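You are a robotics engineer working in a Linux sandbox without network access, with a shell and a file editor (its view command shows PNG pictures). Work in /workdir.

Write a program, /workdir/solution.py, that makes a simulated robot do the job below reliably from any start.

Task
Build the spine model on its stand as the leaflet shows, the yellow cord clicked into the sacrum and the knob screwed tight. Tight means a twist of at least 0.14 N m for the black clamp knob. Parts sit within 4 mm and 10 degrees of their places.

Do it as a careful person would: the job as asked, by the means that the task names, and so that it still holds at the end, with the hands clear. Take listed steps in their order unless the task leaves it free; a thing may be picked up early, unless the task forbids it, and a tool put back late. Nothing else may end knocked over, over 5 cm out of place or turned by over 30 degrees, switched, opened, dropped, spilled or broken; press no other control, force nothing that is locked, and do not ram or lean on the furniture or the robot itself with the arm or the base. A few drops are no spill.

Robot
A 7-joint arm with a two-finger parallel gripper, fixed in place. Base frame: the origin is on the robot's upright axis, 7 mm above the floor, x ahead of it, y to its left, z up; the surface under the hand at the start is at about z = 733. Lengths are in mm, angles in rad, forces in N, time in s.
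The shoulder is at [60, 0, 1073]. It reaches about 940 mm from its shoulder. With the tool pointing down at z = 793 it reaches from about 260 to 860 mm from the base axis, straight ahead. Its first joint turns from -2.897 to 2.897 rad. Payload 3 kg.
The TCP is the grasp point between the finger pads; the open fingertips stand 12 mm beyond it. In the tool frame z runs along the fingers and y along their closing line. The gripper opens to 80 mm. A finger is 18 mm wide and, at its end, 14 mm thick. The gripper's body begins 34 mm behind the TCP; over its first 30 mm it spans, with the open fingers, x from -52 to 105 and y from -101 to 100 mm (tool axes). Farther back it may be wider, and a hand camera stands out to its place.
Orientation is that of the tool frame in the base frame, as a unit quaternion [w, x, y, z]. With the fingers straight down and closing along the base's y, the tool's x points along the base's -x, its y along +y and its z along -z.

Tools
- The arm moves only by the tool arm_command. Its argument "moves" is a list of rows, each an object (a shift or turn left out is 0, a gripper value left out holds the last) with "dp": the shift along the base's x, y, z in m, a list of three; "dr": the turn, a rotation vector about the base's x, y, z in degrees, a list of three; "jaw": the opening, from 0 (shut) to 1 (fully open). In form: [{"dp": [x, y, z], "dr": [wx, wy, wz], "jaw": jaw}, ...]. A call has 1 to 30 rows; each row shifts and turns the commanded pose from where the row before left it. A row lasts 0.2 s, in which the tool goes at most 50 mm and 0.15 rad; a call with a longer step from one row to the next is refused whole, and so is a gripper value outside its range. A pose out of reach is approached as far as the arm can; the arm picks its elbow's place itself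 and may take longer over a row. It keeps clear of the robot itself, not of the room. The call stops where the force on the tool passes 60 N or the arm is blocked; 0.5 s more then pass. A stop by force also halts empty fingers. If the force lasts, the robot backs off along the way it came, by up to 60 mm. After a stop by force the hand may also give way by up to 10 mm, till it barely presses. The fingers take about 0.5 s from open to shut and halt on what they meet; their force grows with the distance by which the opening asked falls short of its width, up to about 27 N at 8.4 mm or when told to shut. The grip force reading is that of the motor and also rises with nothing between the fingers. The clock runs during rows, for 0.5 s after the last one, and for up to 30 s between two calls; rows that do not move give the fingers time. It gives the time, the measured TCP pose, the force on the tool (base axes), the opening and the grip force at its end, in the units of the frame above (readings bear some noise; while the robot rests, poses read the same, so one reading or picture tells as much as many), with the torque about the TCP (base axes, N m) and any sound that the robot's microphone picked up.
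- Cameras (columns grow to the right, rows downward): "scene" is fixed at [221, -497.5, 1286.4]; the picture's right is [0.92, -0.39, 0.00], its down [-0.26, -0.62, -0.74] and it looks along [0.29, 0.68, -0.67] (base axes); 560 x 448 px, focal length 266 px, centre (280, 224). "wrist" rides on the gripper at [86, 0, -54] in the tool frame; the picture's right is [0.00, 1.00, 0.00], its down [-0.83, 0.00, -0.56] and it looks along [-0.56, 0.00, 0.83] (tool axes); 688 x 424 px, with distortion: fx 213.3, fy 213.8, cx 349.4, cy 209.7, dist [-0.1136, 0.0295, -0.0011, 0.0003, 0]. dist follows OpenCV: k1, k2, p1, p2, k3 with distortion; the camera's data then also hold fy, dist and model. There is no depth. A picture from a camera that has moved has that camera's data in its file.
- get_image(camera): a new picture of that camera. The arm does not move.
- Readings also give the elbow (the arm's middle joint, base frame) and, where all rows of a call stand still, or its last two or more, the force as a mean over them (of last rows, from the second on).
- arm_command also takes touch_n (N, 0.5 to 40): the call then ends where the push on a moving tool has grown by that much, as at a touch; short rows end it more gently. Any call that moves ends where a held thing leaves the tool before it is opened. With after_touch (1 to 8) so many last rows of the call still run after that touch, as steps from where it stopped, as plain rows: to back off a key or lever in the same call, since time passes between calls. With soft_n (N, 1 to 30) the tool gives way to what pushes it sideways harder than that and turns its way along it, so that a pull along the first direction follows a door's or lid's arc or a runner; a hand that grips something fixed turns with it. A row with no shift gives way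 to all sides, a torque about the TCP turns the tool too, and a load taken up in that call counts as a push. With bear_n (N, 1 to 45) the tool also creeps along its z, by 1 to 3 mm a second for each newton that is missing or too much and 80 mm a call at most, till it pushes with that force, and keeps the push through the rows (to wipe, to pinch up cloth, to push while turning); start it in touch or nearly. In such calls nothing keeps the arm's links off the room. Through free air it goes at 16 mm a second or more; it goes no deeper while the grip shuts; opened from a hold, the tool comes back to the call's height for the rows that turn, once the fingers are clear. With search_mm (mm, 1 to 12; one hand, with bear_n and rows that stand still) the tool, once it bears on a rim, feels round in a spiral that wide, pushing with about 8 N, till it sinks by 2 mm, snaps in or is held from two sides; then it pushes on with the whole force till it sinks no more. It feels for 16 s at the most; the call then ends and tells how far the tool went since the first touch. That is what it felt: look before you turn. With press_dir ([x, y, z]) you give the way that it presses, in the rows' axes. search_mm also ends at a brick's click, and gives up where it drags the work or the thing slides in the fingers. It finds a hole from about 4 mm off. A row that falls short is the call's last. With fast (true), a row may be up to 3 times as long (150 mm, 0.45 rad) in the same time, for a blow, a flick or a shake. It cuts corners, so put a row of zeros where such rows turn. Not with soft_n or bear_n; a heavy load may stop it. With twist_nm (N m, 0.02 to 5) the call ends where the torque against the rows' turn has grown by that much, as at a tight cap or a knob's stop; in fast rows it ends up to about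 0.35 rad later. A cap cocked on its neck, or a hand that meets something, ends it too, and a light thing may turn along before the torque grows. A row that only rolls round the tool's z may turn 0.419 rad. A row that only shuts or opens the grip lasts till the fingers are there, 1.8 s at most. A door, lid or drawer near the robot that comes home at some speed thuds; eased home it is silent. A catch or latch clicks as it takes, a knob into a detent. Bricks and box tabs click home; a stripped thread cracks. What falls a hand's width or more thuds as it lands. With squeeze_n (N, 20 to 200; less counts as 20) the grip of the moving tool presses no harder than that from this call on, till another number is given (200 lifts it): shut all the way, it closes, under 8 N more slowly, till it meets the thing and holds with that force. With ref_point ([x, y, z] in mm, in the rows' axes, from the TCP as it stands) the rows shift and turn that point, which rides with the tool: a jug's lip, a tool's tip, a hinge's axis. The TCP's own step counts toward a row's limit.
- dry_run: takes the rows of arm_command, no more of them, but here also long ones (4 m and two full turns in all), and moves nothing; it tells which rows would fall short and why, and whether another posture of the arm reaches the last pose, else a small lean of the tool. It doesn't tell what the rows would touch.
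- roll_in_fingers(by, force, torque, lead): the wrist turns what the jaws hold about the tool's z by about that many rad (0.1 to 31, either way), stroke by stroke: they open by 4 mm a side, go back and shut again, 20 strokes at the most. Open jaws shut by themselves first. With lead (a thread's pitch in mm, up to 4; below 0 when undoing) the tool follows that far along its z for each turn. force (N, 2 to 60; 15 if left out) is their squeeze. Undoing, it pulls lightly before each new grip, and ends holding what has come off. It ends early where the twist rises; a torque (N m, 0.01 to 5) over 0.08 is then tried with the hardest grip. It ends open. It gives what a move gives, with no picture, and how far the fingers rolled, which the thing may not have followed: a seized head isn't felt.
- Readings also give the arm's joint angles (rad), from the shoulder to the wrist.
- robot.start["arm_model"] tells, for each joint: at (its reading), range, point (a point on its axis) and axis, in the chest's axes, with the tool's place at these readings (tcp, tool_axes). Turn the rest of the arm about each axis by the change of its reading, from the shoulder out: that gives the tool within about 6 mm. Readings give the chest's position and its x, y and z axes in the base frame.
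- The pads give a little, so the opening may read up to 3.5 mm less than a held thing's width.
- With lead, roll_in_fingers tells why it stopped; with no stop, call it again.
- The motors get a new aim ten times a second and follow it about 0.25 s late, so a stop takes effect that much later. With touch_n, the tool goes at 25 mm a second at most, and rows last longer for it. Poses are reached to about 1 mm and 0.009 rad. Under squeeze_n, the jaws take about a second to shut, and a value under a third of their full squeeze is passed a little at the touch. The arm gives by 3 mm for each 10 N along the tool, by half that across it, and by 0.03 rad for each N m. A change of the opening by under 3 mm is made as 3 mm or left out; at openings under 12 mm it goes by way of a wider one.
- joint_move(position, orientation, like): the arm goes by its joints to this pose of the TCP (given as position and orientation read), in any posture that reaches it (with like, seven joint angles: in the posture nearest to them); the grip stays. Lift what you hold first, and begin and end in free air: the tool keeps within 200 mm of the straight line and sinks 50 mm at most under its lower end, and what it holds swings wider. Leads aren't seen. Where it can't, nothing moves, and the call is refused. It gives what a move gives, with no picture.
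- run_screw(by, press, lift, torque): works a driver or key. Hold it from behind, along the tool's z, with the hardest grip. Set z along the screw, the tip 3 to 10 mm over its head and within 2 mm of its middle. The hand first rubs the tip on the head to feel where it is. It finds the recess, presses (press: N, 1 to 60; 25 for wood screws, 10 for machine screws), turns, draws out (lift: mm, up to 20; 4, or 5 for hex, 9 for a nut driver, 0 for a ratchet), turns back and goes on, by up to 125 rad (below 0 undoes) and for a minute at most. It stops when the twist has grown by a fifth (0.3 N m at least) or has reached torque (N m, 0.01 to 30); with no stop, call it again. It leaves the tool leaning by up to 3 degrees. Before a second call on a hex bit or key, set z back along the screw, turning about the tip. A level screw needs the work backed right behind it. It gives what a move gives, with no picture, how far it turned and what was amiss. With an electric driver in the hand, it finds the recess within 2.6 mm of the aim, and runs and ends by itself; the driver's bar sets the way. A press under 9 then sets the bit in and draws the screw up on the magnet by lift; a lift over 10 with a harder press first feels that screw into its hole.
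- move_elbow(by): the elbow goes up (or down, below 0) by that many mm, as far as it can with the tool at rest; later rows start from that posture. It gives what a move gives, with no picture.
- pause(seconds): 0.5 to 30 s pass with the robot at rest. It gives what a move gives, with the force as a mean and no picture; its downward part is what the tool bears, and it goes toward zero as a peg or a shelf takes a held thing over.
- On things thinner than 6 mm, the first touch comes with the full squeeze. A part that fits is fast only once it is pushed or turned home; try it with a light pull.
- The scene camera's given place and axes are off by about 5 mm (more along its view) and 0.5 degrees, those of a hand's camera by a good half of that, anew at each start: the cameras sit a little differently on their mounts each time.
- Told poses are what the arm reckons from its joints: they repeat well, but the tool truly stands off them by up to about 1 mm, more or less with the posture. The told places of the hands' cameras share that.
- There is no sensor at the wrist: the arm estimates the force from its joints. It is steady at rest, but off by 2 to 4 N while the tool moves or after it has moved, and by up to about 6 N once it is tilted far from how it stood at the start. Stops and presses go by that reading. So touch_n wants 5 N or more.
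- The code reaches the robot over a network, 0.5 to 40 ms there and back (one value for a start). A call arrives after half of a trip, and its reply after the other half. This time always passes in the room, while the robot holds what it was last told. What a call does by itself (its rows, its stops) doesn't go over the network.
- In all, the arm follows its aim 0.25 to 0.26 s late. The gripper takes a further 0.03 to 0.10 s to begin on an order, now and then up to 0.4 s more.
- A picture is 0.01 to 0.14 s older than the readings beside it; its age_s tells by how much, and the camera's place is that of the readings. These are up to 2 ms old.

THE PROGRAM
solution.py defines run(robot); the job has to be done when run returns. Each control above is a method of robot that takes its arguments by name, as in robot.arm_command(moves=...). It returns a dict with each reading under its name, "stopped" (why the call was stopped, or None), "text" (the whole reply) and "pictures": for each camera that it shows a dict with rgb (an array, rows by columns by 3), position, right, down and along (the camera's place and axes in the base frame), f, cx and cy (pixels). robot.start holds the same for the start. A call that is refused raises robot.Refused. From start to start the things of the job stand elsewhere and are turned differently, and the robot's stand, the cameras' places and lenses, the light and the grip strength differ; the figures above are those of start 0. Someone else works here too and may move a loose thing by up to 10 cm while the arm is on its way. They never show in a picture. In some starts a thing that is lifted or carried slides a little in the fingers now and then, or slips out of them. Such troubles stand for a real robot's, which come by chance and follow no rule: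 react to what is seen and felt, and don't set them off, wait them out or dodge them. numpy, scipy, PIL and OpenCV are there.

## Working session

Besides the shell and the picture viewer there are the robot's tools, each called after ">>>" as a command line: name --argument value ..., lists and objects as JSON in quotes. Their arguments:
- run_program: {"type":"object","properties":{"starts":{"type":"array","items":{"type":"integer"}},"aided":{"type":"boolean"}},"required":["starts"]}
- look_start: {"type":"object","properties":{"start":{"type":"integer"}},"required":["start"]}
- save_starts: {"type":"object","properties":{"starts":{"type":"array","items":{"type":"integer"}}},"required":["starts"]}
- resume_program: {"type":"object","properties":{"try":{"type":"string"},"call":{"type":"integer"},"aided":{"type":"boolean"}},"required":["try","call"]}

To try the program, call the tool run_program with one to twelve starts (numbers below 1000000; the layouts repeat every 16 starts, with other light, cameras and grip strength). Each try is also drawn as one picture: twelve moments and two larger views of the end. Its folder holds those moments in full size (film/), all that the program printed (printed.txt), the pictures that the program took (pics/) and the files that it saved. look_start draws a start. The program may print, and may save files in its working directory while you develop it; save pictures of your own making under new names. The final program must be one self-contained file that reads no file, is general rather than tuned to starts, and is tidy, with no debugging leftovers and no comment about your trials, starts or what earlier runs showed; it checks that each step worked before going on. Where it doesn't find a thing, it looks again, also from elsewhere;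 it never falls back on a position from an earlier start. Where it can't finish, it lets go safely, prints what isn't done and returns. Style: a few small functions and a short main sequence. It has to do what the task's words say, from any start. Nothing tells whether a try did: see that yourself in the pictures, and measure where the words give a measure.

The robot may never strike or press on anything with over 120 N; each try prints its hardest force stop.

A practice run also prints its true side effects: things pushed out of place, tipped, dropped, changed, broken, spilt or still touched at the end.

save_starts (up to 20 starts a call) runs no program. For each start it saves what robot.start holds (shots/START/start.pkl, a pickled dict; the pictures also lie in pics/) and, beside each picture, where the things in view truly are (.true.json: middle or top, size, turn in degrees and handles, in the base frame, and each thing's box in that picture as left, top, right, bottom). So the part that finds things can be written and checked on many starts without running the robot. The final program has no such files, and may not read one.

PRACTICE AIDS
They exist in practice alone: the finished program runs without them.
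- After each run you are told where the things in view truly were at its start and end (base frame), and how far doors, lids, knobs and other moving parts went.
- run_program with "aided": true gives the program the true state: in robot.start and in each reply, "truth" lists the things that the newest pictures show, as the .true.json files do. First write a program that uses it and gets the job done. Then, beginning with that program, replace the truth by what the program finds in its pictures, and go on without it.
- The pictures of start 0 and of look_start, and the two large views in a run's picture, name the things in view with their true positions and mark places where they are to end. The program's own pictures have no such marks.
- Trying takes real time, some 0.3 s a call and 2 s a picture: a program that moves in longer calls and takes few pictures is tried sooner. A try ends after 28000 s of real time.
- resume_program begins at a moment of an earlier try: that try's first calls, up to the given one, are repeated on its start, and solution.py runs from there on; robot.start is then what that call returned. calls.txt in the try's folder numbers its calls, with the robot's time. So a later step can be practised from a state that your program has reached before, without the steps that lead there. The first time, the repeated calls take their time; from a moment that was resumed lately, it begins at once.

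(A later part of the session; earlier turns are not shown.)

```bash
cd /workdir && cat src/e_bench.py
```

```text
# ---------------------------------------------------------------- what is on the table

@dataclass(eq=False)
class Part:
    name: str
    at: np.ndarray
    yaw: float = 0.0
    tilt: float = 0.0  # about its x: -90 or 90 where it has fallen on its side, -180 upside down

    @property
    def kind(self):
        return kind_of(self.name)

    @property
    def pose(self):
        return pose_of(self.at, turn("z", self.yaw) @ turn("x", self.tilt))


def kind_of(name):
    return "vertebra" if name in VERTEBRAE else name.split()[-1]


# Upright posts (x, y, radius, top) that cover a part, in its own frame.
POSTS = {"disc": [(-8, 0, 17, 0), (8, 0, 17, 0)], "knob": [(0, 0, 15, 0)],
         "vertebra": [(-9, 0, 19, 0), (9, 0, 19, 0), (-32, 31, 10, -3), (32, 31, 10, -3),
                      (-16, 36, 5, 5), (16, 36, 5, 5), (0, 28, 22, -3), (0, 53, 9, -3)],
         "sacrum": [(0, 10, 33, 0), (-35, 9, 18, 0), (35, 9, 18, 0)],
         "cord": [(0, 0, 7, 0), (0, 0, 12, -190), (0, 0, 48, -228)],
         "stand": [(x, y, 26, 0) for x in range(-50, 51, 25) for y in range(-35, 56, 30)]}
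# Balls (x, y, z, radius) that cover a part, in its own frame.
BODY = {"disc": [(x, 0, -5, 17) for x in (-8, 8)], "knob": [(0, 0, -9, 16)],
        "vertebra": [(x, y, -12, 22) for x, y in ((-9, 0), (9, 0), (-24, 30), (24, 30), (0, 42))],
        "sacrum": [(x, 10, -25, 33) for x in (-24, 0, 24)],
        "cord": [(0, 0, -z, 8) for z in range(0, 231, 10)]}
# For a part on its side: its tilt, and how high its middle is.
LYING = {"vertebra": (90, 18), "sacrum": (-90, 28), "cord": (-90, CORD_RADIUS), "knob": (-90, 14)}


def gap_between(posts, others):
    return (np.linalg.norm(posts[:, None, :2] - others[:, :2], axis=-1) - posts[:, 2:3] - others[:, 2]).min()


@dataclass(eq=False)
class Bench:
    """All that is known about the table."""
    colour: np.ndarray
    z: float
    scale: float = 1.0
    outline: np.ndarray = None                  # of the table's open top
    fixed: list = field(default_factory=list)   # posts for the leaflet, the walls and the cord's holder
    loose: list = field(default_factory=list)   # parts that lie about
    built: list = field(default_factory=list)   # names of the parts on the stand
    tried: list = field(default_factory=list)   # the tool's poses where it has gone for a part in vain
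    stand: Part = None                          # its frame is at the rod's foot
    tip: np.ndarray = None                      # of the rod
    socket_offset: np.ndarray = None            # of the cord's socket, in the stand's frame

    @property
    def socket(self):
        return place(self.stand.pose, self.socket_offset)

    def height(self, name):
        return HEIGHT[kind_of(name)] * self.scale

    def length(self, name):
        return CORD_LENGTH * self.scale if name == "cord" else self.height(name)

    def stack_top(self):
        return self.stand.at[2] + sum(self.height(name) for name in self.built if name != "cord")

    def seat(self, name):
        """The next part as it is to sit on the stand."""
        if name == "cord":
            return Part(name, self.socket + UP * (CORD_LENGTH - SOCKET_DEPTH) * self.scale)
        return Part(name, np.append(self.tip[:2], self.stack_top() + self.height(name)), self.stand.yaw)

    def inside(self, point):
        """How far a point is within the table's open top."""
        return cv2.pointPolygonTest(self.outline, (float(point[0]), float(point[1])), True)

    def missing(self):
        """The kinds of which fewer parts are known than are still needed."""
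        return Counter(map(kind_of, ORDER[len(self.built):])) - Counter(part.kind for part in self.loose)

    def middle(self, part):
        return place(part.pose, (0, 11 * self.scale * (part.name == "sacrum"), -self.length(part.name) / 2))

    def centred(self, name, middle, yaw, tilt):
        return Part(name, middle - self.middle(Part(name, 0 * UP, yaw, tilt)), yaw, tilt)

    def ground(self, point):
        """The point under the given one on the table, or on the stand's plate."""
        x, y, _ = place(np.linalg.inv(self.stand.pose), point) / self.scale
        return np.append(point[:2], self.stand.at[2] if abs(x) < 75 and abs(y - 10) < 70 else self.z)

    def posts_of(self, part, shape=None):
        shape = np.array(BODY[part.kind] if part.tilt else shape or POSTS[part.kind]) * self.scale
        if part.tilt:
            return np.insert(place(part.pose, shape[:, :3]) + UP * shape[:, 3:], 2, shape[:, 3], axis=1)
        return np.insert(place(part.pose, shape[:, [0, 1, 3]]), 2, shape[:, 2], axis=1)

    def model_posts(self):
        stack = (self.stack_top() - self.stand.at[2]) / self.scale
        model = [(0, 0, ROD_RADIUS, ROD_HEIGHT - HEIGHT["stand"])]
        if self.built:
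            model += [(x, y, r, HEIGHT["sacrum"]) for x, y, r, _ in POSTS["sacrum"]]
        if "cord" in self.built:
            model.append((0, CORD_OFFSET, CORD_RADIUS, 252))
        if "L5" in self.built:
            model += [(x, y, r, stack + top) for x, y, r, top in POSTS["vertebra"]]
        return self.posts_of(self.stand, model)

    def posts(self, without=None):
        return np.vstack([*self.fixed, self.model_posts(),
                          *(self.posts_of(part) for part in [self.stand, *self.loose] if part is not without)])

    def propped(self, part):
        """Whether a part is so close to something else that it may lean on it."""
        return gap_between(self.posts_of(part), self.posts(without=part)) < 0


def shows(bench, pictures, part):
    """Whether the pictures have a part's colour where it is believed to be, if in the hand's shadow."""
    points = np.outer(range(10, 180, 5), -UP) if part.name == "cord" else circle(24) * 10 - UP * 0.8 * bench.length(part.name)
    shade = 0.2 if part.name == "sacrum" else 0.6
    samples = [picture.sample(colour_mask(picture, bench.colour, COLOUR.get(part.name, "bone"), shade) * 1.0,
                              [place(part.pose, points)]) for picture in pictures]
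    log('shows', part.name, np.concatenate([values[seen] for values, seen in samples] + [[0.45]]).mean())
    return sum((values - 0.45)[seen].sum() for values, seen in samples) >= 0


def top_mask(bench, pictures, grid, name):
    return grid.merge(pictures, [colour_mask(p, bench.colour, name) for p in pictures]) > 0.5


def map_table(bench, pictures, grid):
    """Find the table's outline, and fence off the leaflet and what lies beyond the far edges."""
    bare = ndimage.binary_opening(top_mask(bench, pictures, grid, "table"), iterations=2)
    top = largest(ndimage.binary_fill_holes(ndimage.binary_closing(bare, iterations=4)))
    gap = 45 / grid.step
    top |= ndimage.distance_transform_edt(ndimage.distance_transform_edt(~top) < gap) > gap
    contours, _ = cv2.findContours(top.astype(np.uint8), cv2.RETR_EXTERNAL, cv2.CHAIN_APPROX_NONE)
    columns, rows = max(contours, key=len)[:, 0].T
    bench.outline = grid.points[rows, columns, :2].astype(np.float32)
    corners = cv2.boxPoints(cv2.minAreaRect(bench.outline))
    middle, far = corners.mean(0), 2e4
    bench.fixed = leaflet_posts(bench, corners)
    for edge in (corners + np.roll(corners, 1, axis=0)) / 2:
        outward = unit(edge - middle)
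        if outward @ edge > 0:
            bench.fixed.append((*(edge + outward * (far + 15)), far, bench.z + far))


def leaflet_posts(bench, corners):
    """The leaflet cuts a notch into the table's outline and leans back from its front edge."""
    notch = np.array([point for point in bench.outline
                      if cv2.pointPolygonTest(corners, point.tolist(), True) > 50])
    if len(notch) < 60:
        raise Trouble("the leaflet is not to be seen")
    best = []
    for yaw in bearing(notch.mean(0)) + np.arange(-50, 51):
        local = notch @ turn("z", yaw)[:2, :2]
        near = np.abs(local[:, 0, None] - local[::5, 0]) < 4
        edge = local[near[:, near.sum(0).argmax()]]
        if len(edge) > len(best):
            best, axes = edge, turn("z", yaw)[:2, :2]
    front, ends = np.median(best[:, 0]), (best[:, 1].min() + 15, best[:, 1].max() - 15)
    return [(*axes @ (front + 22 + back, side), 25, bench.z + min(1.85 * (back + 15), 270))
            for back in range(0, 141, 20) for side in np.linspace(*ends, 13)]


def spot_parts(bench, pictures, centre, half):
    """Rough places of the discs and bones in a square of the table; a large bone may be of either kind."""
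    found = []
    for name, level, areas in (("sacrum", 24, (2400, 7000)), ("vertebra", 24, (700, 4500)),
                               ("grey disc", 9, (500, 2600)), ("red disc", 9, (500, 2600))):
        grid = Grid([centre[0], centre[1], bench.z + level], half, 2.0)
        for at, radius, area in () if name in bench.built[:1] else blobs(
                grid, top_mask(bench, pictures, grid, COLOUR.get(name, "bone"))):
            if 12 < radius / bench.scale < 36 and areas[0] < area / bench.scale ** 2 < areas[1]:
                found.append(Part(name, bench.ground(at) + UP * bench.height(name)))
    return [part for part in found if bench.inside(part.at) > 8 and apart(part.at, bench.tip) > 30]


def views_of(pictures, point, margin=25, steepness=0.45):
    """The pictures that show a point and what is round it, the steepest view first."""
    def steep(picture):
        return unit(picture.camera[:3, 3] - point)[2]
    return sorted((p for p in pictures if steep(p) > steepness
                   and p.sample(p.grey, [point + circle(8) * margin])[1].all()), key=steep, reverse=True)


def locate(bench, picture, part, reach=8.0, strict=True):
    """The exact pose of a part that lies flat near where it is believed to be, or None."""
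    scale = bench.scale
    if part.kind == "knob":
        values, share = fit_outline([picture], oval_model("knob"), [*part.at, 0, scale], [0, 1], (6, 3, 1.5))
        log('knob', share)
        return Part(part.name, values[:3], part.yaw) if share > 0.6 else None
    if part.kind == "sacrum":
        return locate_sacrum(bench, picture, part, reach)
    hole = find_hole(picture, part.at, reach, 3.7 * scale)
    if hole is None:
        return None
    fits = []
    for name in VERTEBRAE if part.kind == "vertebra" else [part.name]:
        start = best_fit([picture], oval_model(name), ([*hole, yaw, scale] for yaw in range(0, 180, 6)))
        fits.append((outline_score([picture], oval_model(name), start), name, start))
    _, name, start = max(fits)
    values, share = fit_outline([picture], oval_model(name), start, [0, 1, 3, 4], (2.0, 1.0))
    if share < 0.45 or abs(values[4] / scale - 1) > 0.12 or apart(values, hole) > 3:
        if strict:
            return None
        values = start
    found = Part(name, (values[:3] + hole) / 2, values[3])
    return tell_vertebra(bench, picture, found, values[4]) if part.kind == "vertebra" else found


def patch_mean(bench, picture, image, pose, xs, ys, z=0):
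    return picture.sample(image, place(pose, np.array([list(product(xs, ys, [z]))]) * bench.scale))[0][0].mean(0)


def tell_vertebra(bench, picture, part, size):
    """Turn a vertebra's frame toward its arch, and name it by its width and its tip's colour."""
    def mean_over(image, yaw, *patch):
        return patch_mean(bench, picture, image, upright(part.at, yaw), *patch)

    bone = colour_mask(picture, bench.colour, "bone").astype(np.float32)
    yaw = max((part.yaw, part.yaw + 180), key=lambda y: mean_over(bone, y, (-13, 13), range(22, 37), -6))
    tip = (mean_over(picture.colour, yaw, (-1, 0, 1), range(42, 50), -8)
           - mean_over(picture.colour, yaw, (-13, 13), range(-5, 6)))[:2]
    wide = OVAL[part.name][0] * size / bench.scale
    name = min(VERTEBRAE, key=lambda n: np.hypot(*(tip - VERTEBRAE[n])) + abs(wide - OVAL[n][0]) / 6)
    return Part(name, part.at, yaw)


def locate_sacrum(bench, picture, part, reach):
    """The sacrum by its wings and its two holes, of which the cord's socket is the wider."""
    scale = bench.scale
    first = find_hole(picture, part.at, reach + 8, 4.2 * scale)
    if first is None:
        return None
    round_it = (first + circle(72) * CORD_OFFSET * scale)[:, None]
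    inner, outer = (picture.sample(picture.grey, round_it + circle(12) * r * scale)[0] for r in (3, 9))
    second = find_hole(picture, round_it[np.argmax(outer.min(1) - inner.max(1)), 0], 3, 4.6 * scale)
    if second is None:
        return None
    socket, hole = sorted((first, second), key=lambda at: np.divide(*(
        picture.sample(picture.grey, [at + circle(24) * r * scale])[0].mean() for r in (4.6, 9))))
    socket, hole = find_hole(picture, socket, 2, 5.6 * scale), find_hole(picture, hole, 2, 3.7 * scale)
    if socket is None or hole is None or abs(apart(socket, hole) / scale - CORD_OFFSET) > 3.5:
        return None
    found, bare = Part(part.name, hole, bearing(socket - hole) - 90), colour_mask(picture, bench.colour, "table") * 1.0
    wings = [patch_mean(bench, picture, bare, found.pose, (33 * side, 37 * side), (8, 11, 14), -15) for side in (-1, 1)]
    return found if max(wings) < 0.4 else None


def locate_lying(bench, picture, part):
    """A part on its side, by its silhouette from above, or None.

    At its top the sacrum is wider, the knob is ribbed, and the cord and a vertebra are narrower."""
    length, (tilt, height) = bench.length(part.name), LYING[part.kind]
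    grid = Grid(bench.ground(part.at) + UP * height * bench.scale, length + 40, 0.7)
    mask = top_mask(bench, [picture], grid, COLOUR.get(part.name, "bone")) & ~top_mask(bench, [picture], grid, "table")
    if not mask[5:-5, 5:-5].any():
        return None
    points = grid.points[largest(ndimage.binary_closing(mask, iterations=4))]
    yaw = np.argmin(np.ptp(points @ circle(720).T, axis=0)) / 2 + (0 if part.name == "cord" else 90)
    x, y, _ = (points @ turn("z", yaw)).T
    weights = np.full(len(x), 1 if part.name == "sacrum" else -1)
    if part.name == "knob":
        left, right = picture.sample(picture.grey, [points + turn("z", yaw)[:, 0] * side for side in (-1, 1)])[0]
        weights = np.abs(left - right) * (np.abs(x - x.mean()) < 9) * (np.abs(y - y.mean()) < length / 2 - 1.5)
    end = 20 if part.name == "sacrum" else 7
    log('lying', part.name, np.ptp(y) - length, np.ptp(x), weights[y < y.min() + end].sum(), weights[y > y.max() - end].sum())
    if weights[y < y.min() + end].sum() > weights[y > y.max() - end].sum():
        x, y, yaw = -x, -y, yaw + 180
    if not -8 < np.ptp(y) - length < {"knob": 6, "cord": 30}.get(part.name, 19):
        return None
    middle = turn("z", yaw) @ [x.mean(), (y.min() + y.max()) / 2, points[0, 2]]
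    return bench.centred(part.name, middle, yaw + 90 + tilt, tilt)


def upside_down(bench, picture, part):
    """Whether a vertebra shows no lettering, the sacrum no notches by its socket, or the knob its bore."""
    def mean_over(xs, ys, image=picture.grey):
        return patch_mean(bench, picture, image, part.pose, xs, ys)

    if part.kind == "vertebra":
        log('letters', mean_over(range(-6, 7), range(-13, -7)) / mean_over((-12, 12), range(-8, 0)))
        return mean_over(range(-6, 7), range(-13, -7)) > 0.92 * mean_over((-12, 12), range(-8, 0))
    if part.kind == "sacrum":
        unlike_face = np.linalg.norm(picture.colour - mean_over((-12, 12), (0, 8), picture.colour), axis=-1)
        log('notch', mean_over((-16, -14, 14, 16), (19, 20, 21), unlike_face))
        return mean_over((-16, -14, 14, 16), (19, 20, 21), unlike_face) < 0.25
    log('bore', mean_over((-1, 1), (-1, 1)) / mean_over((-6, 6), (-6, 6)))
    return part.kind == "knob" and abs(np.log(mean_over((-1, 1), (-1, 1)) / mean_over((-6, 6), (-6, 6)))) > 0.25


def examine(bench, picture, part, propped):
    """The pose of a part, however it lies, in a picture from straight above it; or None."""
    if part.name == "cord":
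        return locate_lying(bench, picture, part)
    found = locate(bench, picture, part, 12)
    if found and upside_down(bench, picture, found):
        return Part(found.name, found.at - UP * bench.height(found.name), found.yaw + 180, -180)
    if not found and part.kind in LYING:
        found = locate_lying(bench, picture, part)
    return found or locate(bench, picture, part, 12, strict=not propped)


def locate_in(bench, pictures, part, reach=8.0):
    for picture in views_of(pictures, part.at)[:3]:
        found = locate(bench, picture, part, reach)
        if found:
            return found
    return None


def find_stand(bench, pictures, centre, half, free):
    """Fit the plate, the largest island on the table; its label tells which way it faces."""
    grid = Grid([centre[0], centre[1], bench.z + 12], half, 3.0)
    islands = [(radius, at) for at, radius, _ in blobs(grid, ~top_mask(bench, pictures, grid, "table"))
               if 52 < radius < 95 and bench.inside(at) > 50]
    if not islands:
        raise Trouble("the stand is not to be seen")
    middle = np.append(max(islands, key=lambda island: island[0])[1][:2], bench.z + bench.height("stand"))
    views, model = views_of(pictures, middle, 20), plate_model()
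    label = np.array([[(x, y, 0) for x in range(54, 66, 2) for y in range(-25, 46, 3)]])

    def values_at(yaw, scale):
        return np.array([*place(upright(middle, yaw), [0, -10 * scale, 0]), yaw, scale])

    def lettering(values):
        points = place(upright(values[:3], values[3]), label * values[4])
        return sum((np.abs(np.diff(grey)) * seen[:, 1:]).mean()
                   for grey, seen in (view.sample(view.grey, points) for view in views[:3]))

    if not views:
        raise Trouble("the stand is not to be seen")
    scales = (0.92, 0.96, 1.0, 1.04, 1.08) if 4 in free else (bench.scale,)
    values = best_fit(views[:1], model, (values_at(yaw, s) for yaw in range(0, 180, 5) for s in scales))
    values = max((values_at(values[3] + quarter, values[4]) for quarter in (0, 90, 180, 270)), key=lettering)
    values, share = fit_outline(views, model, values, free, (12, 6, 3, 2))
    if share < 0.4:
        raise Trouble("the stand's plate could not be measured")
    return values


def best_on_table(bench, grid, scores, least, name):
    """The named part at the best score on the table, or None."""
    for index in np.argsort(scores, axis=None)[::-1][:(scores > least).sum()]:
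        at = grid.points.reshape(-1, 3)[index]
        if bench.inside(at) > 15:
            return Part(name, np.append(at[:2], bench.z + bench.height(name)))
    return None


def find_knob(bench, pictures, centre, half):
    grid = Grid([centre[0], centre[1], bench.z + 12], half, 2.0)
    dark, bare = (grid.merge(pictures, [colour_mask(p, bench.colour, name) for p in pictures])
                  for name in ("dark", "table"))
    scores = grid.ring_mean(dark, 0, 12) * grid.ring_mean(bare * (1 - dark), 20, 28)
    return best_on_table(bench, grid, scores, 0.55, "knob")


def yellow_points(bench, pictures):
    """Points over the table that nearly all views agree to be yellow."""
    masks = [colour_mask(picture, bench.colour, "yellow") for picture in pictures]
    levels, rows = bench.z + np.arange(0, 260, 2.5), [[[0, 0, 0]] * 104]
    for picture, mask in zip(pictures, masks):
        eye = picture.camera[:3, 3]
        rows += [eye + np.outer(levels - eye[2], ray / ray[2]) for ray in picture.rays(mask) if ray[2] < -0.3]
    points, votes, against = np.array(rows), 0, 0
    for picture, mask in zip(pictures, masks):
        yellow, seen = picture.sample(ndimage.binary_dilation(mask) * 1.0, points)
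        votes = votes + seen * yellow
        against = against + seen * (1 - yellow) * (np.linalg.norm(points - picture.camera[:3, 3], axis=-1) < 700)
    points = points[(votes > 2.5) & (against < votes / 3.5)]
    return points[[bench.inside(point) > -15 for point in points]]


def find_cord(bench, pictures):
    """The cord, upright in its holder or however it has fallen, as the longest yellow line; or None."""
    points, length = yellow_points(bench, pictures), bench.length("cord")

    def near_line(ends):
        return points[np.linalg.norm(np.cross(points - ends[0], unit(ends[1] - ends[0])), axis=1) < 12]

    def cover(ends):
        return len(np.unique(near_line(ends) @ unit(ends[1] - ends[0]) // 20)) * len(near_line(ends))

    if len(points) < 30:
        return None
    line = near_line(max(combinations(points[::len(points) // 24], 2), key=cover))
    for _ in range(3):
        middle, axis = line.mean(0), np.linalg.eigh(np.cov(line.T))[1][:, 2]
        line = near_line((middle, middle + axis))
        line = line[np.abs((line - middle) @ axis) < 0.7 * length]
    ends = np.percentile((line - middle) @ axis, (0.5, 99.5))
    middle, tilt = middle + axis * ends.mean(), -np.degrees(np.arccos(axis[2]))
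    log('line', len(points), len(line), np.ptp(ends), middle, tilt)
    if np.ptp(ends) < 0.45 * length:
        return None
    if abs(axis[2]) > 0.99:
        return Part("cord", np.append(middle[:2], bench.z + bench.height("cord")))
    return bench.centred("cord", middle, bearing(axis) - 90, tilt)
```

```bash
cd /workdir && cat src/g_survey.py src/h_find.py main.py
```

```text
# ---------------------------------------------------------------- looking round

TABLE_MIDDLE, TABLE_HALF = (550, 0), 950  # the square that is searched
RADII = (600, 440, 660, 520)              # of the arcs from which it is seen


def overview(arm, height, radius):
    """Pictures of the whole table from high above, and the table's colour."""
    def shoot(azimuth):
        pose = hand_pose(turn("z", azimuth) @ [radius, 0, 0] + [*arm.chain.shoulder[:2], height], azimuth, 12)
        if not arm.swing(pose, arm.chain.postures(pose, [0])[0]):
            raise Trouble("the arm was stopped while looking round")
        return arm.picture()

    def is_table(picture, azimuth, distance):
        spot = turn("z", azimuth) @ [distance, 0, 0] + [*arm.chain.shoulder[:2], height - 390]
        bare, seen = picture.sample(colour_mask(picture, colour, "table").astype(np.float32),
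                                    Grid(spot, 80, 8).points)
        return (bare * seen).sum() > 0.3 * seen.sum()

    arm.shift(UP * max(height - arm.pose[2, 3], 0))
    pictures = [arm.picture(), shoot(0)]
    colour = np.median(pictures[1].colour[30:250, 170:520].reshape(-1, 3), axis=0)
    for side in (-1, 1):
        pictures.append(shoot(side * 20))
        for azimuth in (side * 40, side * 60):
            if not any(is_table(pictures[-1], azimuth + side * 15, radius + more) for more in (0, 200)):
                break
            pictures.append(shoot(azimuth))
    return pictures, colour


def survey(arm, radius):
    """Find the table, the stand and every part, roughly."""
    pictures, colour = overview(arm, arm.chain.floor + 390, radius)
    bench = Bench(colour, arm.chain.floor)
    map_table(bench, pictures, Grid([*TABLE_MIDDLE, bench.z], 1300, 4.0))
    set_stand(bench, find_stand(bench, pictures, TABLE_MIDDLE, TABLE_HALF, [0, 1, 2, 3, 4]))
    take_stock(arm, bench, pictures, [other for other in RADII if other != radius][:2])
    if "cord" in bench.missing() or bench.missing().total() > 2:
        raise Trouble("could not make out every " + ", ".join(bench.missing()))
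    return bench, pictures


def list_parts(bench, pictures):
    """Note all loose parts that can be made out in the pictures; returns the doubtful ones."""
    pictures = [picture.without(bench.model_posts(), bench.stand.at[2]) for picture in pictures]
    cord = "cord" not in bench.built and find_cord(bench, pictures)
    bench.loose = [cord] if cord else [part for part in bench.loose if part.name == "cord"]
    if bench.loose:
        pictures = [picture.without(bench.posts_of(bench.loose[0])[:1], bench.z + 20) for picture in pictures]
    spotted = spot_parts(bench, pictures, TABLE_MIDDLE, TABLE_HALF)
    spotted += filter(None, [find_knob(bench, pictures, TABLE_MIDDLE, TABLE_HALF)])
    doubtful = []
    for part in spotted:
        if all(apart(part.at, other.at) > 22 or other.name == "cord" for other in bench.loose):
            found = locate_in(bench, pictures, part)
            (bench.loose if found else doubtful).append(found or part)
    log('parts', [p.name[:4] for p in bench.loose], doubtful)
    return doubtful


def take_stock(arm, bench, pictures, radii):
    """Note the loose parts, and add pictures from further arcs as long as some are missing."""
    doubtful = list_parts(bench, pictures)
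    for radius in radii:
        if bench.missing():
            pictures += overview(arm, bench.z + 390, radius)[0]
            doubtful = list_parts(bench, pictures)
    needed = [part for part in doubtful if part.kind in bench.missing()]
    bench.loose = needed + [part for part in bench.loose
                            if part.name == "cord" or all(apart(part.at, other.at) > 22 for other in needed)]


def set_stand(bench, values):
    bench.stand, bench.scale = Part("stand", values[:3], values[3]), values[4]
    bench.z = values[2] - bench.height("stand")
    bench.tip = np.append(values[:2], bench.z + ROD_HEIGHT * bench.scale)
    for part in bench.loose:
        if not part.tilt:
            part.at = bench.ground(part.at) + UP * bench.height(part.name)


def calibrate(arm, bench, pictures):
    """Look at a disc from all sides, then find the camera's true place from the holes seen."""
    discs = [part for part in bench.loose if part.kind == "disc"]
    tall = [bench.stand] + [part for part in bench.loose if part.name == "cord"]
    disc = max(discs, key=lambda d: min(240, *(apart(d.at, t.at) for t in tall))
               - 0.5 * abs(apart(d.at, arm.chain.shoulder) - 480))
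    azimuth = bearing(disc.at - arm.chain.shoulder)
    for yaw, lean in ((-95, 0), (-5, 0), (0, 30), (90, 0), (170, 0)):
        pictures.append(look_from(arm, bench, (
            hand_pose(disc.at + UP * height, azimuth + yaw + aside, lean)
            for height in (45, 80) for aside in (0, 20, -20))))
    pictures[:] = filter(None, pictures)
    for reach in (8.0, 2.5):
        adjust_mount(arm.mount, bench, pictures, reach)
    close = [p for p in pictures if np.linalg.norm(p.camera[:3, 3] - disc.at) < 220]
    holes = [find_hole(picture, disc.at, 2, 3.7 * bench.scale) for picture in close]
    log('disc', disc, bench.z, [h if h is None else h - disc.at for h in holes])
    if sum(hole is not None for hole in holes) < max(len(close) - 1, 3):
        raise Trouble("the disc that was looked at has been moved")
    set_stand(bench, find_stand(bench, pictures, bench.stand.at, 200, [0, 1, 3, 4]))


def adjust_mount(mount, bench, pictures, reach):
    """Fit the mount's error and the holes' places so that all sightings agree."""
    parts = [part for part in bench.loose if part.kind in ("disc", "vertebra", "sacrum")]
    sightings = []
    for picture in pictures:
        holes = [(index, find_hole(picture, part.at, reach, 3.7 * bench.scale))
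                 for index, part in enumerate(parts) if views_of([picture], part.at, 10, 0.6)]
        holes = [(index, hole) for index, hole in holes if hole is not None]
        if holes:
            indices, points = map(np.array, zip(*holes))
            doubt = np.hypot(0.2, 60 / np.linalg.norm(points - picture.camera[:3, 3], axis=1))
            sightings.append((picture, indices, picture.project(points), doubt[:, None]))
    before = np.array([part.at for part in parts])
    doubts = np.ravel([(15, 15, bench.height(part.name) / 20) for part in parts])

    def misses(numbers):
        mount[:] = pose_of(numbers[:3], Rotation.from_rotvec(numbers[3:6] / 500).as_matrix())
        points = before + numbers[6:].reshape(-1, 3)
        return np.concatenate([((picture.project(points[indices]) - pixels) / doubt).ravel()
                               for picture, indices, pixels, doubt in sightings]
                              + [numbers[:6] / 3, numbers[6:] / doubts])

    result = least_squares(misses, np.zeros(6 + before.size), loss="soft_l1", max_nfev=30)
    if np.median(np.abs(misses(result.x))) > 2:
        raise Trouble("the pictures do not agree with each other")
    for part, at in zip(parts, before + result.x[6:].reshape(-1, 3)):
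        part.at = at


def feel_height(arm, bench, point):
    """The true height of a surface that is believed to be at a point, by the shut fingertips."""
    arm.jaws(0)
    azimuth = bearing(point - arm.chain.shoulder)
    pose = go_to(arm, bench, (hand_pose(point + UP * 40, azimuth + yaw) for yaw in (0, 45, -45, 90, -90, 135)))
    if pose is None or arm.line(shifted(pose, UP * -52), 1.8, touch_n=7):
        raise Trouble("nothing was felt where the pictures showed it")
    height = arm.pose[2, 3] - 12
    arm.line(pose)
    arm.jaws(80)
    log('felt', point, height)
    return height


def measure_rod(arm, bench):
    """Feel the rod's height, which gives the kit's scale, and see where exactly it stands."""
    felt_at = bench.tip
    scale = (feel_height(arm, bench, felt_at) - bench.z) / ROD_HEIGHT
    set_stand(bench, np.array([*felt_at[:2], bench.z + HEIGHT["stand"] * scale, bench.stand.yaw, scale]))
    pictures = look_round(arm, bench, bench.tip, 4)
    set_stand(bench, rod_seen(bench, pictures, find_stand(bench, pictures, bench.stand.at, 240, [0, 1, 3])))
    if apart(felt_at, bench.tip) > 15:
        raise Trouble("the stand has been moved")


def stand_seen(bench, pictures, yaw):
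    """The stand's place, yaw and scale by its plate; a light stand gets nudged by the work."""
    values, share = fit_outline(pictures, plate_model(), [*bench.stand.at, yaw, bench.scale], [0, 1, 3], (12, 6, 3, 2))
    if share < 0.4:
        values = find_stand(bench, pictures, bench.stand.at, 240, [0, 1, 3])
    log('stand', values[:2] - bench.tip[:2], round(values[3] - bench.stand.yaw, 1), round(share, 2))
    return values


def rod_seen(bench, pictures, plate):
    """The same values with the exact place of the rod, where that shows."""
    bare = np.clip(bench.tip[2] - bench.stack_top() - bench.height("vertebra") - 1, 9, 60)
    model = pole_model(ROD_RADIUS * bench.scale, np.linspace(3, bare, 30))
    tips = Grid([*plate[:2], bench.tip[2]], 4, 0.8).points.reshape(-1, 3)
    rod, share = fit_outline(pictures, model, best_fit(pictures, model, ([*tip, 0, 0] for tip in tips)),
                             [0, 1], (1.5, 1.0, 0.8))
    log('rod', rod[:2] - plate[:2], rod[:2] - bench.tip[:2], round(share, 2))
    return np.append(rod[:2], plate[2:]) if share > 0.3 else plate


def check_stand(arm, bench):
    """Look at the stand from all sides and note where it is now; returns the pictures."""
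    for _ in range(3):
        before, pictures = bench.tip, look_round(arm, bench, bench.tip, 4)
        set_stand(bench, rod_seen(bench, pictures, stand_seen(bench, pictures, bench.stand.yaw)))
        if apart(before, bench.tip) < 10:
            return pictures
    raise Trouble("the stand does not keep its place")


def prepare(arm):
    """Survey the table, calibrate the camera and measure the rod; all again if that fails."""
    for radius in (600, 560, 640, 520, 600):
        bench, arm.mount = None, np.eye(4)
        try:
            bench, pictures = survey(arm, radius)
            spot = free_spots(arm, bench, bench.posts(), bench.stand.at)[0]
            level = feel_height(arm, bench, spot) + bench.height("stand")
            set_stand(bench, np.array([*bench.stand.at[:2], level, bench.stand.yaw, bench.scale]))
            calibrate(arm, bench, pictures)
            measure_rod(arm, bench)
            return bench
        except Trouble as trouble:
            print(f"Looking again: {trouble}.")
            if bench:
                rise(arm, bench)
    raise Trouble("the kit could not be made out")


def measure_cord(arm, bench, guess):
    """The upright cord whose top is near the guess, or None."""
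    pictures = look_round(arm, bench, guess, 3)
    values, share = fit_pole(pictures, guess, CORD_RADIUS * bench.scale, np.geomspace(16, 170, 30), [0, 1, 3, 4])
    log('cord', guess, values[:3], values[3:] * 230, share)
    cord = Part("cord", values[:3])
    return cord if share > 0.5 and shows(bench, pictures, cord) else None


def look_at(arm, bench, part):
    """Look closely at a part and note its exact pose; tells whether it is there."""
    if part.name == "cord" and not part.tilt:
        found = measure_cord(arm, bench, part.at)
    else:
        lying_cord = part.name == "cord"
        face = bench.ground(bench.middle(part)) + UP * (120 if lying_cord else bench.height(part.name))
        picture = look_from(arm, bench, over(arm, face, (130, 200, 300, 400)))
        found = picture and examine(bench, picture, Part(part.name, face), bench.propped(part))
    log('look_at', part, found)
    if found:
        part.name, part.at, part.yaw, part.tilt = found.name, found.at, found.yaw, found.tilt
    return bool(found)


def search(arm, bench, radii=RADII):
    """Look over the whole table again, and note where the loose things are now."""
    rise(arm, bench)
    take_stock(arm, bench, overview(arm, bench.z + 390, radii[0])[0], radii[1:3])


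def find(arm, bench, name):
    """The nearest loose part of that name, or a fallen one that may be it, freshly measured."""
    for attempt in range(len(RADII)):
        if attempt:
            search(arm, bench, np.roll(RADII, attempt - 1))
        alike = [part for part in bench.loose if part.name == name or part.kind == kind_of(name) == "vertebra"]
        for part in sorted(alike, key=lambda p: (p.name != name, p.name in VERTEBRAE, apart(p.at, bench.tip))):
            there = look_at(arm, bench, part)
            if there and (part.name == name or part.tilt):
                return part
            if not there and not attempt:
                break
    raise Trouble(f"the {name} was not found")


def run(robot):
    arm, done = Arm(robot), []
    try:
        bench = prepare(arm)
        done = bench.built
        draw_stand_in(arm, bench)
        for name in ORDER:
            do_step(arm, bench, name)
            done.append(name)
        rise(arm, bench)
        print("The spine model is built.")
    except (Trouble, robot.Refused) as trouble:
        print(f"Stopped: {trouble}. Not done: {', '.join(ORDER[len(done):]) or 'raising the hand'}.")
```

```bash
cd /workdir && cat src/i_hold.py
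```

```text
# ---------------------------------------------------------------- taking hold

PAD = 7.5           # from the TCP on to where the pads meet a part
GUIDE_LEAN = -50    # leaning this far, the hand can follow a part all the way down the rod
FLAT_LEAN = 65      # and so it can leaning this far the other way, with the camera on top
UPRIGHT_DEPTH = 28  # how far under the rod's tip an upright hand can bring a part's top
# The point between the pads in the part's frame, the hand's yaws, the width beyond the oval's
# and a cost. The first grip fits the part; the others only serve to move it on the table.
GRIPS = {"disc": [((0, 0, -3), (90,), 2, 1), ((0, 0, -3), (0,), 1, 0),
                  ((0, 0, -3), (22, -22, 70, -70, 45, -45), 1, 4)],
         "vertebra": [((0, 0, -9), (90,), -1, 1), ((0, 0, -14), (90, -90), -1, 0),
                      ((0, 0, -14), (75, -75, 105, -105), -1, 3), ((0, 0, -3), (90, -90), 0, 4),
                      ((3, 13, -10), (-28, 152), 26, 6), ((-3, 13, -10), (28, -152), 26, 6)],
         "sacrum": [((0, 11.3, -7), (0, 180), 20, 1), ((0, 11.3, -16), (0, 180), 20, 0)],
         "cord": [((0, 0, -23), (90, 75, 105), 0, 0)],
         "knob": [((0, 0, -8.5), range(0, 360, 45), 0.6, 0)]}
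LEANS = (0, 5, -5, 12, -12, 22, -22, 32, -32, 42, 50)
FITTING_LEANS = {"disc": (0, -10, 10, -20), "vertebra": (0, -12, 12, -24, 24, -36), "cord": LEANS,
                 "sacrum": (GUIDE_LEAN, -42, FLAT_LEAN, -32, 0), "knob": (0,)}
TURNS = {"disc": (0, 180), "cord": range(0, 360, 30), "knob": range(0, 360, 45)}  # that change nothing
# By a fallen part's kind and tilt: its grips, and the tilts and heights of its middle at which
# it is let go so that it settles on the next face.
FALLEN_GRIPS = {("vertebra", -180): [((0, 0, -13), (90, -90), -1, 0), ((0, 0, -23), (90, -90), 0, 4)],
                ("vertebra", 90): [((0, 0, -13), (90, -90), -1, 0)],
                ("sacrum", -180): [((0, 11, -41), (0, 180), 19, 0)],
                ("sacrum", -90): [((0, 0, -25), (0, 180), 50, 0)],
                ("knob", -180): [((0, 0, -9), (90, -90), 0.6, 0), ((0, 0, -9), (0, 45, -45), 0.6, 0)],
                ("knob", -90): [((0, 0, -9), (90, -90), 0.6, 0), ((0, -4, -9), (0, 180), 18, 0)],
                ("cord", -90): [((0, 0, z - 120), (90, -90), 0, abs(z) / 20) for z in (0, 45, -45, 90, -90)]}
RIGHTING = {("vertebra", -180): [(-60, 55), (-68, 60)], ("vertebra", 90): [(8, 16)],
            ("sacrum", -180): [(-226, 38), (-134, 38)], ("sacrum", -90): [(-45, 37)],
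            ("knob", -180): [(-95, 15)], ("knob", -90): [(-10, 12)]}


@dataclass
class Hold:
    """How a part is taken, and where it goes."""
    part: Part
    grip: np.ndarray    # the tool's pose in the part's frame
    width: float
    margin: float       # on either side of it, as the fingers come down
    to_part: Way
    to_goal: Way
    goal: Part = None   # the part as it is to lie, unless it goes on the stand

    def opening(self, margin):
        return min(self.width + 2 * margin, 80)

    def in_tool(self, points):
        return place(np.linalg.inv(self.grip), points)


def grips_of(part):
    return FALLEN_GRIPS[part.kind, part.tilt] if part.tilt else GRIPS[part.kind]


def grip_at(point, yaw, lean):
    return hand_pose(point, yaw, lean) @ upright(UP * -PAD, 0)


def leaned(pose, degrees):
    """The tool's pose once it has leaned over about the point between the pads."""
    return pose @ pose_of(UP * PAD, turn("y", degrees)) @ upright(UP * -PAD, 0)


def lean_of(pose):
    return np.degrees(np.arctan2(pose[2, 0], -pose[2, 2]))


def too_low_by(bench, pose):
    """How far the fingertips, the hand's body, the camera or the cable's plug are too near the table."""
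    corners = [(9, 0, 12), (-9, 0, 12), (0, 100, -34), (0, -100, -34), (102, 0, -57), (-53, 0, -45)]
    return max(bench.z + 2.5 - place(pose, corners)[:, 2].min(), 0)


def load_of(bench, part, grip):
    balls = np.array(BODY[part.kind]) * bench.scale
    return np.column_stack([place(np.linalg.inv(grip), balls[:, :3]), balls[:, 3]]).tolist()


def entry_pose(bench, name):
    """A part's pose where its lower end just meets the rod, or the cord's its socket."""
    return upright((bench.socket if name == "cord" else bench.tip) + UP * bench.length(name), bench.stand.yaw)


def paths_to_seat(bench, name, grip):
    """The tool's poses from where it lets a part go up to over the rod, the deepest path first."""
    entry, length = entry_pose(bench, name) @ grip, bench.length(name)
    above = [entry, shifted(entry, UP * 22)]
    if name in ("cord", "knob"):
        return [[shifted(entry, UP * -bench.scale * (SOCKET_DEPTH if name == "cord" else 8)), *above]]
    depth = bench.tip[2] - bench.stack_top()
    top = shifted(entry, UP * -min(length + UPRIGHT_DEPTH + grip[2, 3] - 4.5, depth))
    if depth - length - UPRIGHT_DEPTH < 30:
        return [[top, *above]]
    lean = GUIDE_LEAN - lean_of(top) if lean_of(top) < FLAT_LEAN - 1 else 0
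    seat = entry[2, 3] - depth + (5 if kind_of(name) == "disc" else 0)
    return [[*(shifted(leaned(top, lean), UP * z) for z in np.linspace(seat + gap - top[2, 3], 0, 5)),
             leaned(top, lean - 3 * (lean < -1)), leaned(top, lean * 0.75), leaned(top, lean / 2), top, *above]
            for gap in (0, 12, 30, 55, 85, 125) if seat + gap < top[2, 3]] + [[top, *above]]


def times_tried(bench, grasp):
    return sum(apart(grasp[:3, 3], old[:3, 3]) < 10 and abs(grasp[:3, 1] @ old[:3, 1]) > 0.98 for old in bench.tried)


def plan_hold(arm, bench, part, goals, grips, leans, spins, posts):
    """The best hold that can be taken at the part and brought to a goal, or None.

    goals gives, for a grip, the tool's paths down to the goal in order of preference."""
    best, least, scale, ways = None, np.inf, bench.scale, {}

    def way(poses, opening, load):
        key = (np.round(poses[0], 2) + 0.0).tobytes(), round(lean_of(poses[-1])), round(opening)
        if key not in ways:
            ways[key] = way_to(arm.chain, bench, poses, posts, min(opening, 80), load)
        return ways[key]

    for margin, lean, (point, yaws, extra, base) in product((12, 4), leans, grips):
        base += min(abs(lean - leans[0]) / 6, leans.index(lean) * 1.5)
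        for yaw, spin in product(yaws, spins if margin == 12 or not best or best.margin < 12 else ()):
            frame = part.pose @ upright(0 * UP, spin)
            grasp = grip_at(place(frame, np.multiply(point, scale)), part.yaw + yaw + spin * (not part.tilt), lean)
            if too_low_by(bench, grasp) > 6 or best and base + best.to_goal.cost > least - 0.3:
                continue
            grasp = shifted(grasp, UP * too_low_by(bench, grasp))
            grip = np.linalg.inv(frame) @ grasp
            width = (2 * np.hypot(*grip[:2, 1] * OVAL[part.name]) + extra) * scale
            load, paths = load_of(bench, part, grip), goals(grip)
            to_part = paths and way([shifted(grasp, UP * up) for up in (0, 30, 60)], width + 2 * margin, load)
            for rank, path in enumerate(paths if to_part else []):
                cost = base + to_part.cost + 2 * rank + 6 * times_tried(bench, grasp)
                to_goal = cost < least and way(path, width + 12, load)
                if to_goal and cost + to_goal.cost < least:
                    best, least = Hold(part, grip, width, margin, to_part, to_goal), cost + to_goal.cost
    return best


def plan_fitting(arm, bench, part, posts):
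    """A hold that brings a part to the stand, or None; only the cord may lie for that."""
    if part.tilt and part.name != "cord":
        return None
    return plan_hold(arm, bench, part, lambda grip: paths_to_seat(bench, part.name, grip), grips_of(part)[:1],
                     FITTING_LEANS[part.kind], TURNS.get(part.kind, (0,)), posts)


def free_spots(arm, bench, posts, near):
    """A few places on the table within easy reach, the roomiest first."""
    spots = [np.append(arm.chain.shoulder[:2], bench.z) + turn("z", azimuth) @ [radius, 0, 0]
             for radius in range(400, 676, 25) for azimuth in range(-80, 81, 3)]

    def room(spot):
        gaps = np.hypot(*(posts[:, :2] - spot[:2]).T) - posts[:, 2] - 70 * (posts[:, 3] > bench.z + 70)
        return min(gaps.min(), bench.inside(spot) - 20, 90) - apart(spot, near) / 40

    chosen = []
    for spot in sorted(spots, key=room, reverse=True):
        if all(apart(spot, other) > 70 for other in chosen) and (not chosen or room(spot) > 55):
            chosen.append(spot)
    return chosen[:3]


def plan_move(arm, bench, part, goal, grips, leans, posts):
    """A hold that sets a part down elsewhere on the table, or None.

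    A hand that is tilted sideways backs away level, so that its upper finger tips the part over."""
    def paths(grip):
        pose = goal.pose @ grip
        short, back = too_low_by(bench, pose), pose[:3, 1] * pose[2, 1] * [-90, -90, 0]
        return [] if short > 8 else [[shifted(pose, UP * short + by) for by in (back, 0, UP * 30, UP * 60)]]

    if gap_between(bench.posts_of(goal), posts) < 10:
        return None
    hold = plan_hold(arm, bench, part, paths, grips, leans, (0,) if part.tilt else TURNS.get(part.kind, (0,)), posts)
    return hold and replace(hold, goal=goal)


def plan_fetching(arm, bench, part, posts):
    """A hold that brings a part, as it lies, to a free place where it can be dealt with; or None."""
    if part.name == "cord" and not part.tilt:
        return None
    under = bench.ground(bench.middle(part))
    for spot, spin in product(free_spots(arm, bench, posts, part.at), (0, 90, -90, 180)):
        goal = Part(part.name, place(upright(spot, spin), part.at - under), part.yaw + spin, part.tilt)
        if plan_fitting(arm, bench, goal, posts) or plan_righting(arm, bench, goal, posts):
            hold = plan_move(arm, bench, part, goal, grips_of(part), LEANS, posts)
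            if hold:
                return hold
    return None


def plan_righting(arm, bench, part, posts):
    """A hold that turns a fallen part onto its next face, the hand leaning one way and then the other."""
    for tilt, height in RIGHTING.get((part.kind, part.tilt), []):
        swing = 0 if part.name == "sacrum" else abs(tilt - part.tilt)  # the sacrum is tilted sideways
        leans = sorted(range(-75, 76, 5), key=lambda lean: abs(2 * abs(lean) - swing))[:24 if swing else 3]
        for spot, yaw in product(free_spots(arm, bench, posts, part.at), (90, -90, 0, 180)):
            goal = bench.centred(part.name, spot + UP * height * bench.scale,
                                bearing(spot - arm.chain.shoulder) + yaw, tilt)
            hold = plan_move(arm, bench, part, goal, grips_of(part)[:1], leans, posts)
            if hold:
                return hold
    return None


def plan_next(arm, bench, part):
    """What to do with a part: fit it, right it, fetch it, or at least clear a neighbour away."""
    plans = [plan_fitting, plan_righting, plan_fetching]
    failures = sum(apart(old[:3, 3], bench.middle(part)) < 25 for old in bench.tried)
    if failures % 2 or bench.tried and bench.propped(part):
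        plans.reverse()
    for plan in plans:
        hold = plan(arm, bench, part, bench.posts(without=part))
        if hold:
            return hold
    for other in bench.loose:
        if other is not part and gap_between(bench.posts_of(other), bench.posts_of(part)) < 40:
            hold = look_at(arm, bench, other) and plan_fetching(arm, bench, other, bench.posts(without=other))
            if hold:
                return hold
    raise Trouble(f"the {part.name} is out of reach")


def pick_up(arm, bench, hold):
    """Take a part and, if it is as wide as it should be, lift it clear of its neighbours."""
    part, (grasp, near, above, _) = hold.part, hold.to_part.poses
    arm.jaws(hold.opening(hold.margin))
    travel(arm, bench, hold.to_part)
    bench.tried.append(grasp)
    if not still_there(bench, arm.picture(), part, exactly=not hold.goal and not part.tilt):
        raise Trouble(f"the {part.name} has been moved")
    arm.settle(near, within=0.8)
    if not arm.line(shifted(grasp, UP), 4, touch_n=10):
        arm.line(above, 15)
        raise Trouble(f"the fingers met something beside the {part.name}")
    arm.settle(grasp)
    pose = grasp @ np.linalg.inv(hold.grip)
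    arm.jaws(0)
    slip = (np.linalg.inv(grasp) @ arm.pose)[1, 3]
    hold.grip = np.linalg.inv(pose) @ shifted(arm.pose, -slip * arm.pose[:3, 1])
    log('grip', part.name, arm.opening, hold.width, hold.grip[:3, 3], round(lean_of(grasp)))
    if abs(arm.opening + 1 - hold.width) > (14 if hold.goal else 3) or arm.opening < 3:
        arm.jaws(hold.opening(hold.margin))
        arm.line(above, 15)
        raise Trouble(f"the fingers did not close on the {part.name}")
    hold.width = arm.opening; arm.picture()
    bench.loose.remove(part)
    if part.name == "cord" and not part.tilt:
        bench.fixed.extend(bench.posts_of(part)[1:])
    arm.load = load_of(bench, part, hold.grip)
    if not arm.shift(UP * 60, 12):
        raise Trouble(f"the {part.name} did not come up")


def check_grip(arm, hold):
    if arm.opening < hold.width - 6:
        arm.load = []
        raise Trouble(f"the {hold.part.name} slipped out of the fingers")


def still_there(bench, picture, part, exactly):
    """Check a part's place by its outline or, where that does not show, by its colour."""
    if not exactly or not views_of([picture], part.at, 0, 0.3):
        return shows(bench, [picture], part)
    if part.name == "cord":
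        model, values = pole_model(CORD_RADIUS * bench.scale, np.arange(16, 170, 5.0)), [*part.at, 0, 0]
    else:
        model, values = oval_model(part.name), [*part.at, part.yaw, bench.scale]
    values, share = fit_outline([picture], model, values, [0, 1], (2, 1))
    log('still', part.name, values[:3] - part.at, share)
    return share > 0.3 and apart(values, part.at) < 3


def let_go(arm, hold):
    arm.jaws(hold.opening(6))
    arm.load = []


def put_down(arm, bench, hold, way, goal):
    """Set the held part on the table at the foot of a way."""
    check_grip(arm, hold)
    travel(arm, bench, way)
    arm.settle(way.poses[-2], within=0.8)
    arm.line(shifted(way.poses[-4], UP * -2), 2.5, touch_n=8)
    check_grip(arm, hold)
    log('down', goal); arm.picture()
    let_go(arm, hold)
    arm.shift(way.poses[0][:3, 3] - way.poses[-4][:3, 3], 3, touch_n=15)
    arm.shift(UP * 60, 15)
    bench.loose.append(goal)


def put_back(arm, bench, hold):
    """Return the held part to where it was taken, or else set it on whatever is under it."""
    try:
        put_down(arm, bench, hold, hold.to_part, hold.part)
    finally:
        if arm.load:
            arm.shift(UP * (bench.z - arm.pose[2, 3]), 5, touch_n=8)
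            let_go(arm, hold)
            arm.shift(UP * 60, 15)
```

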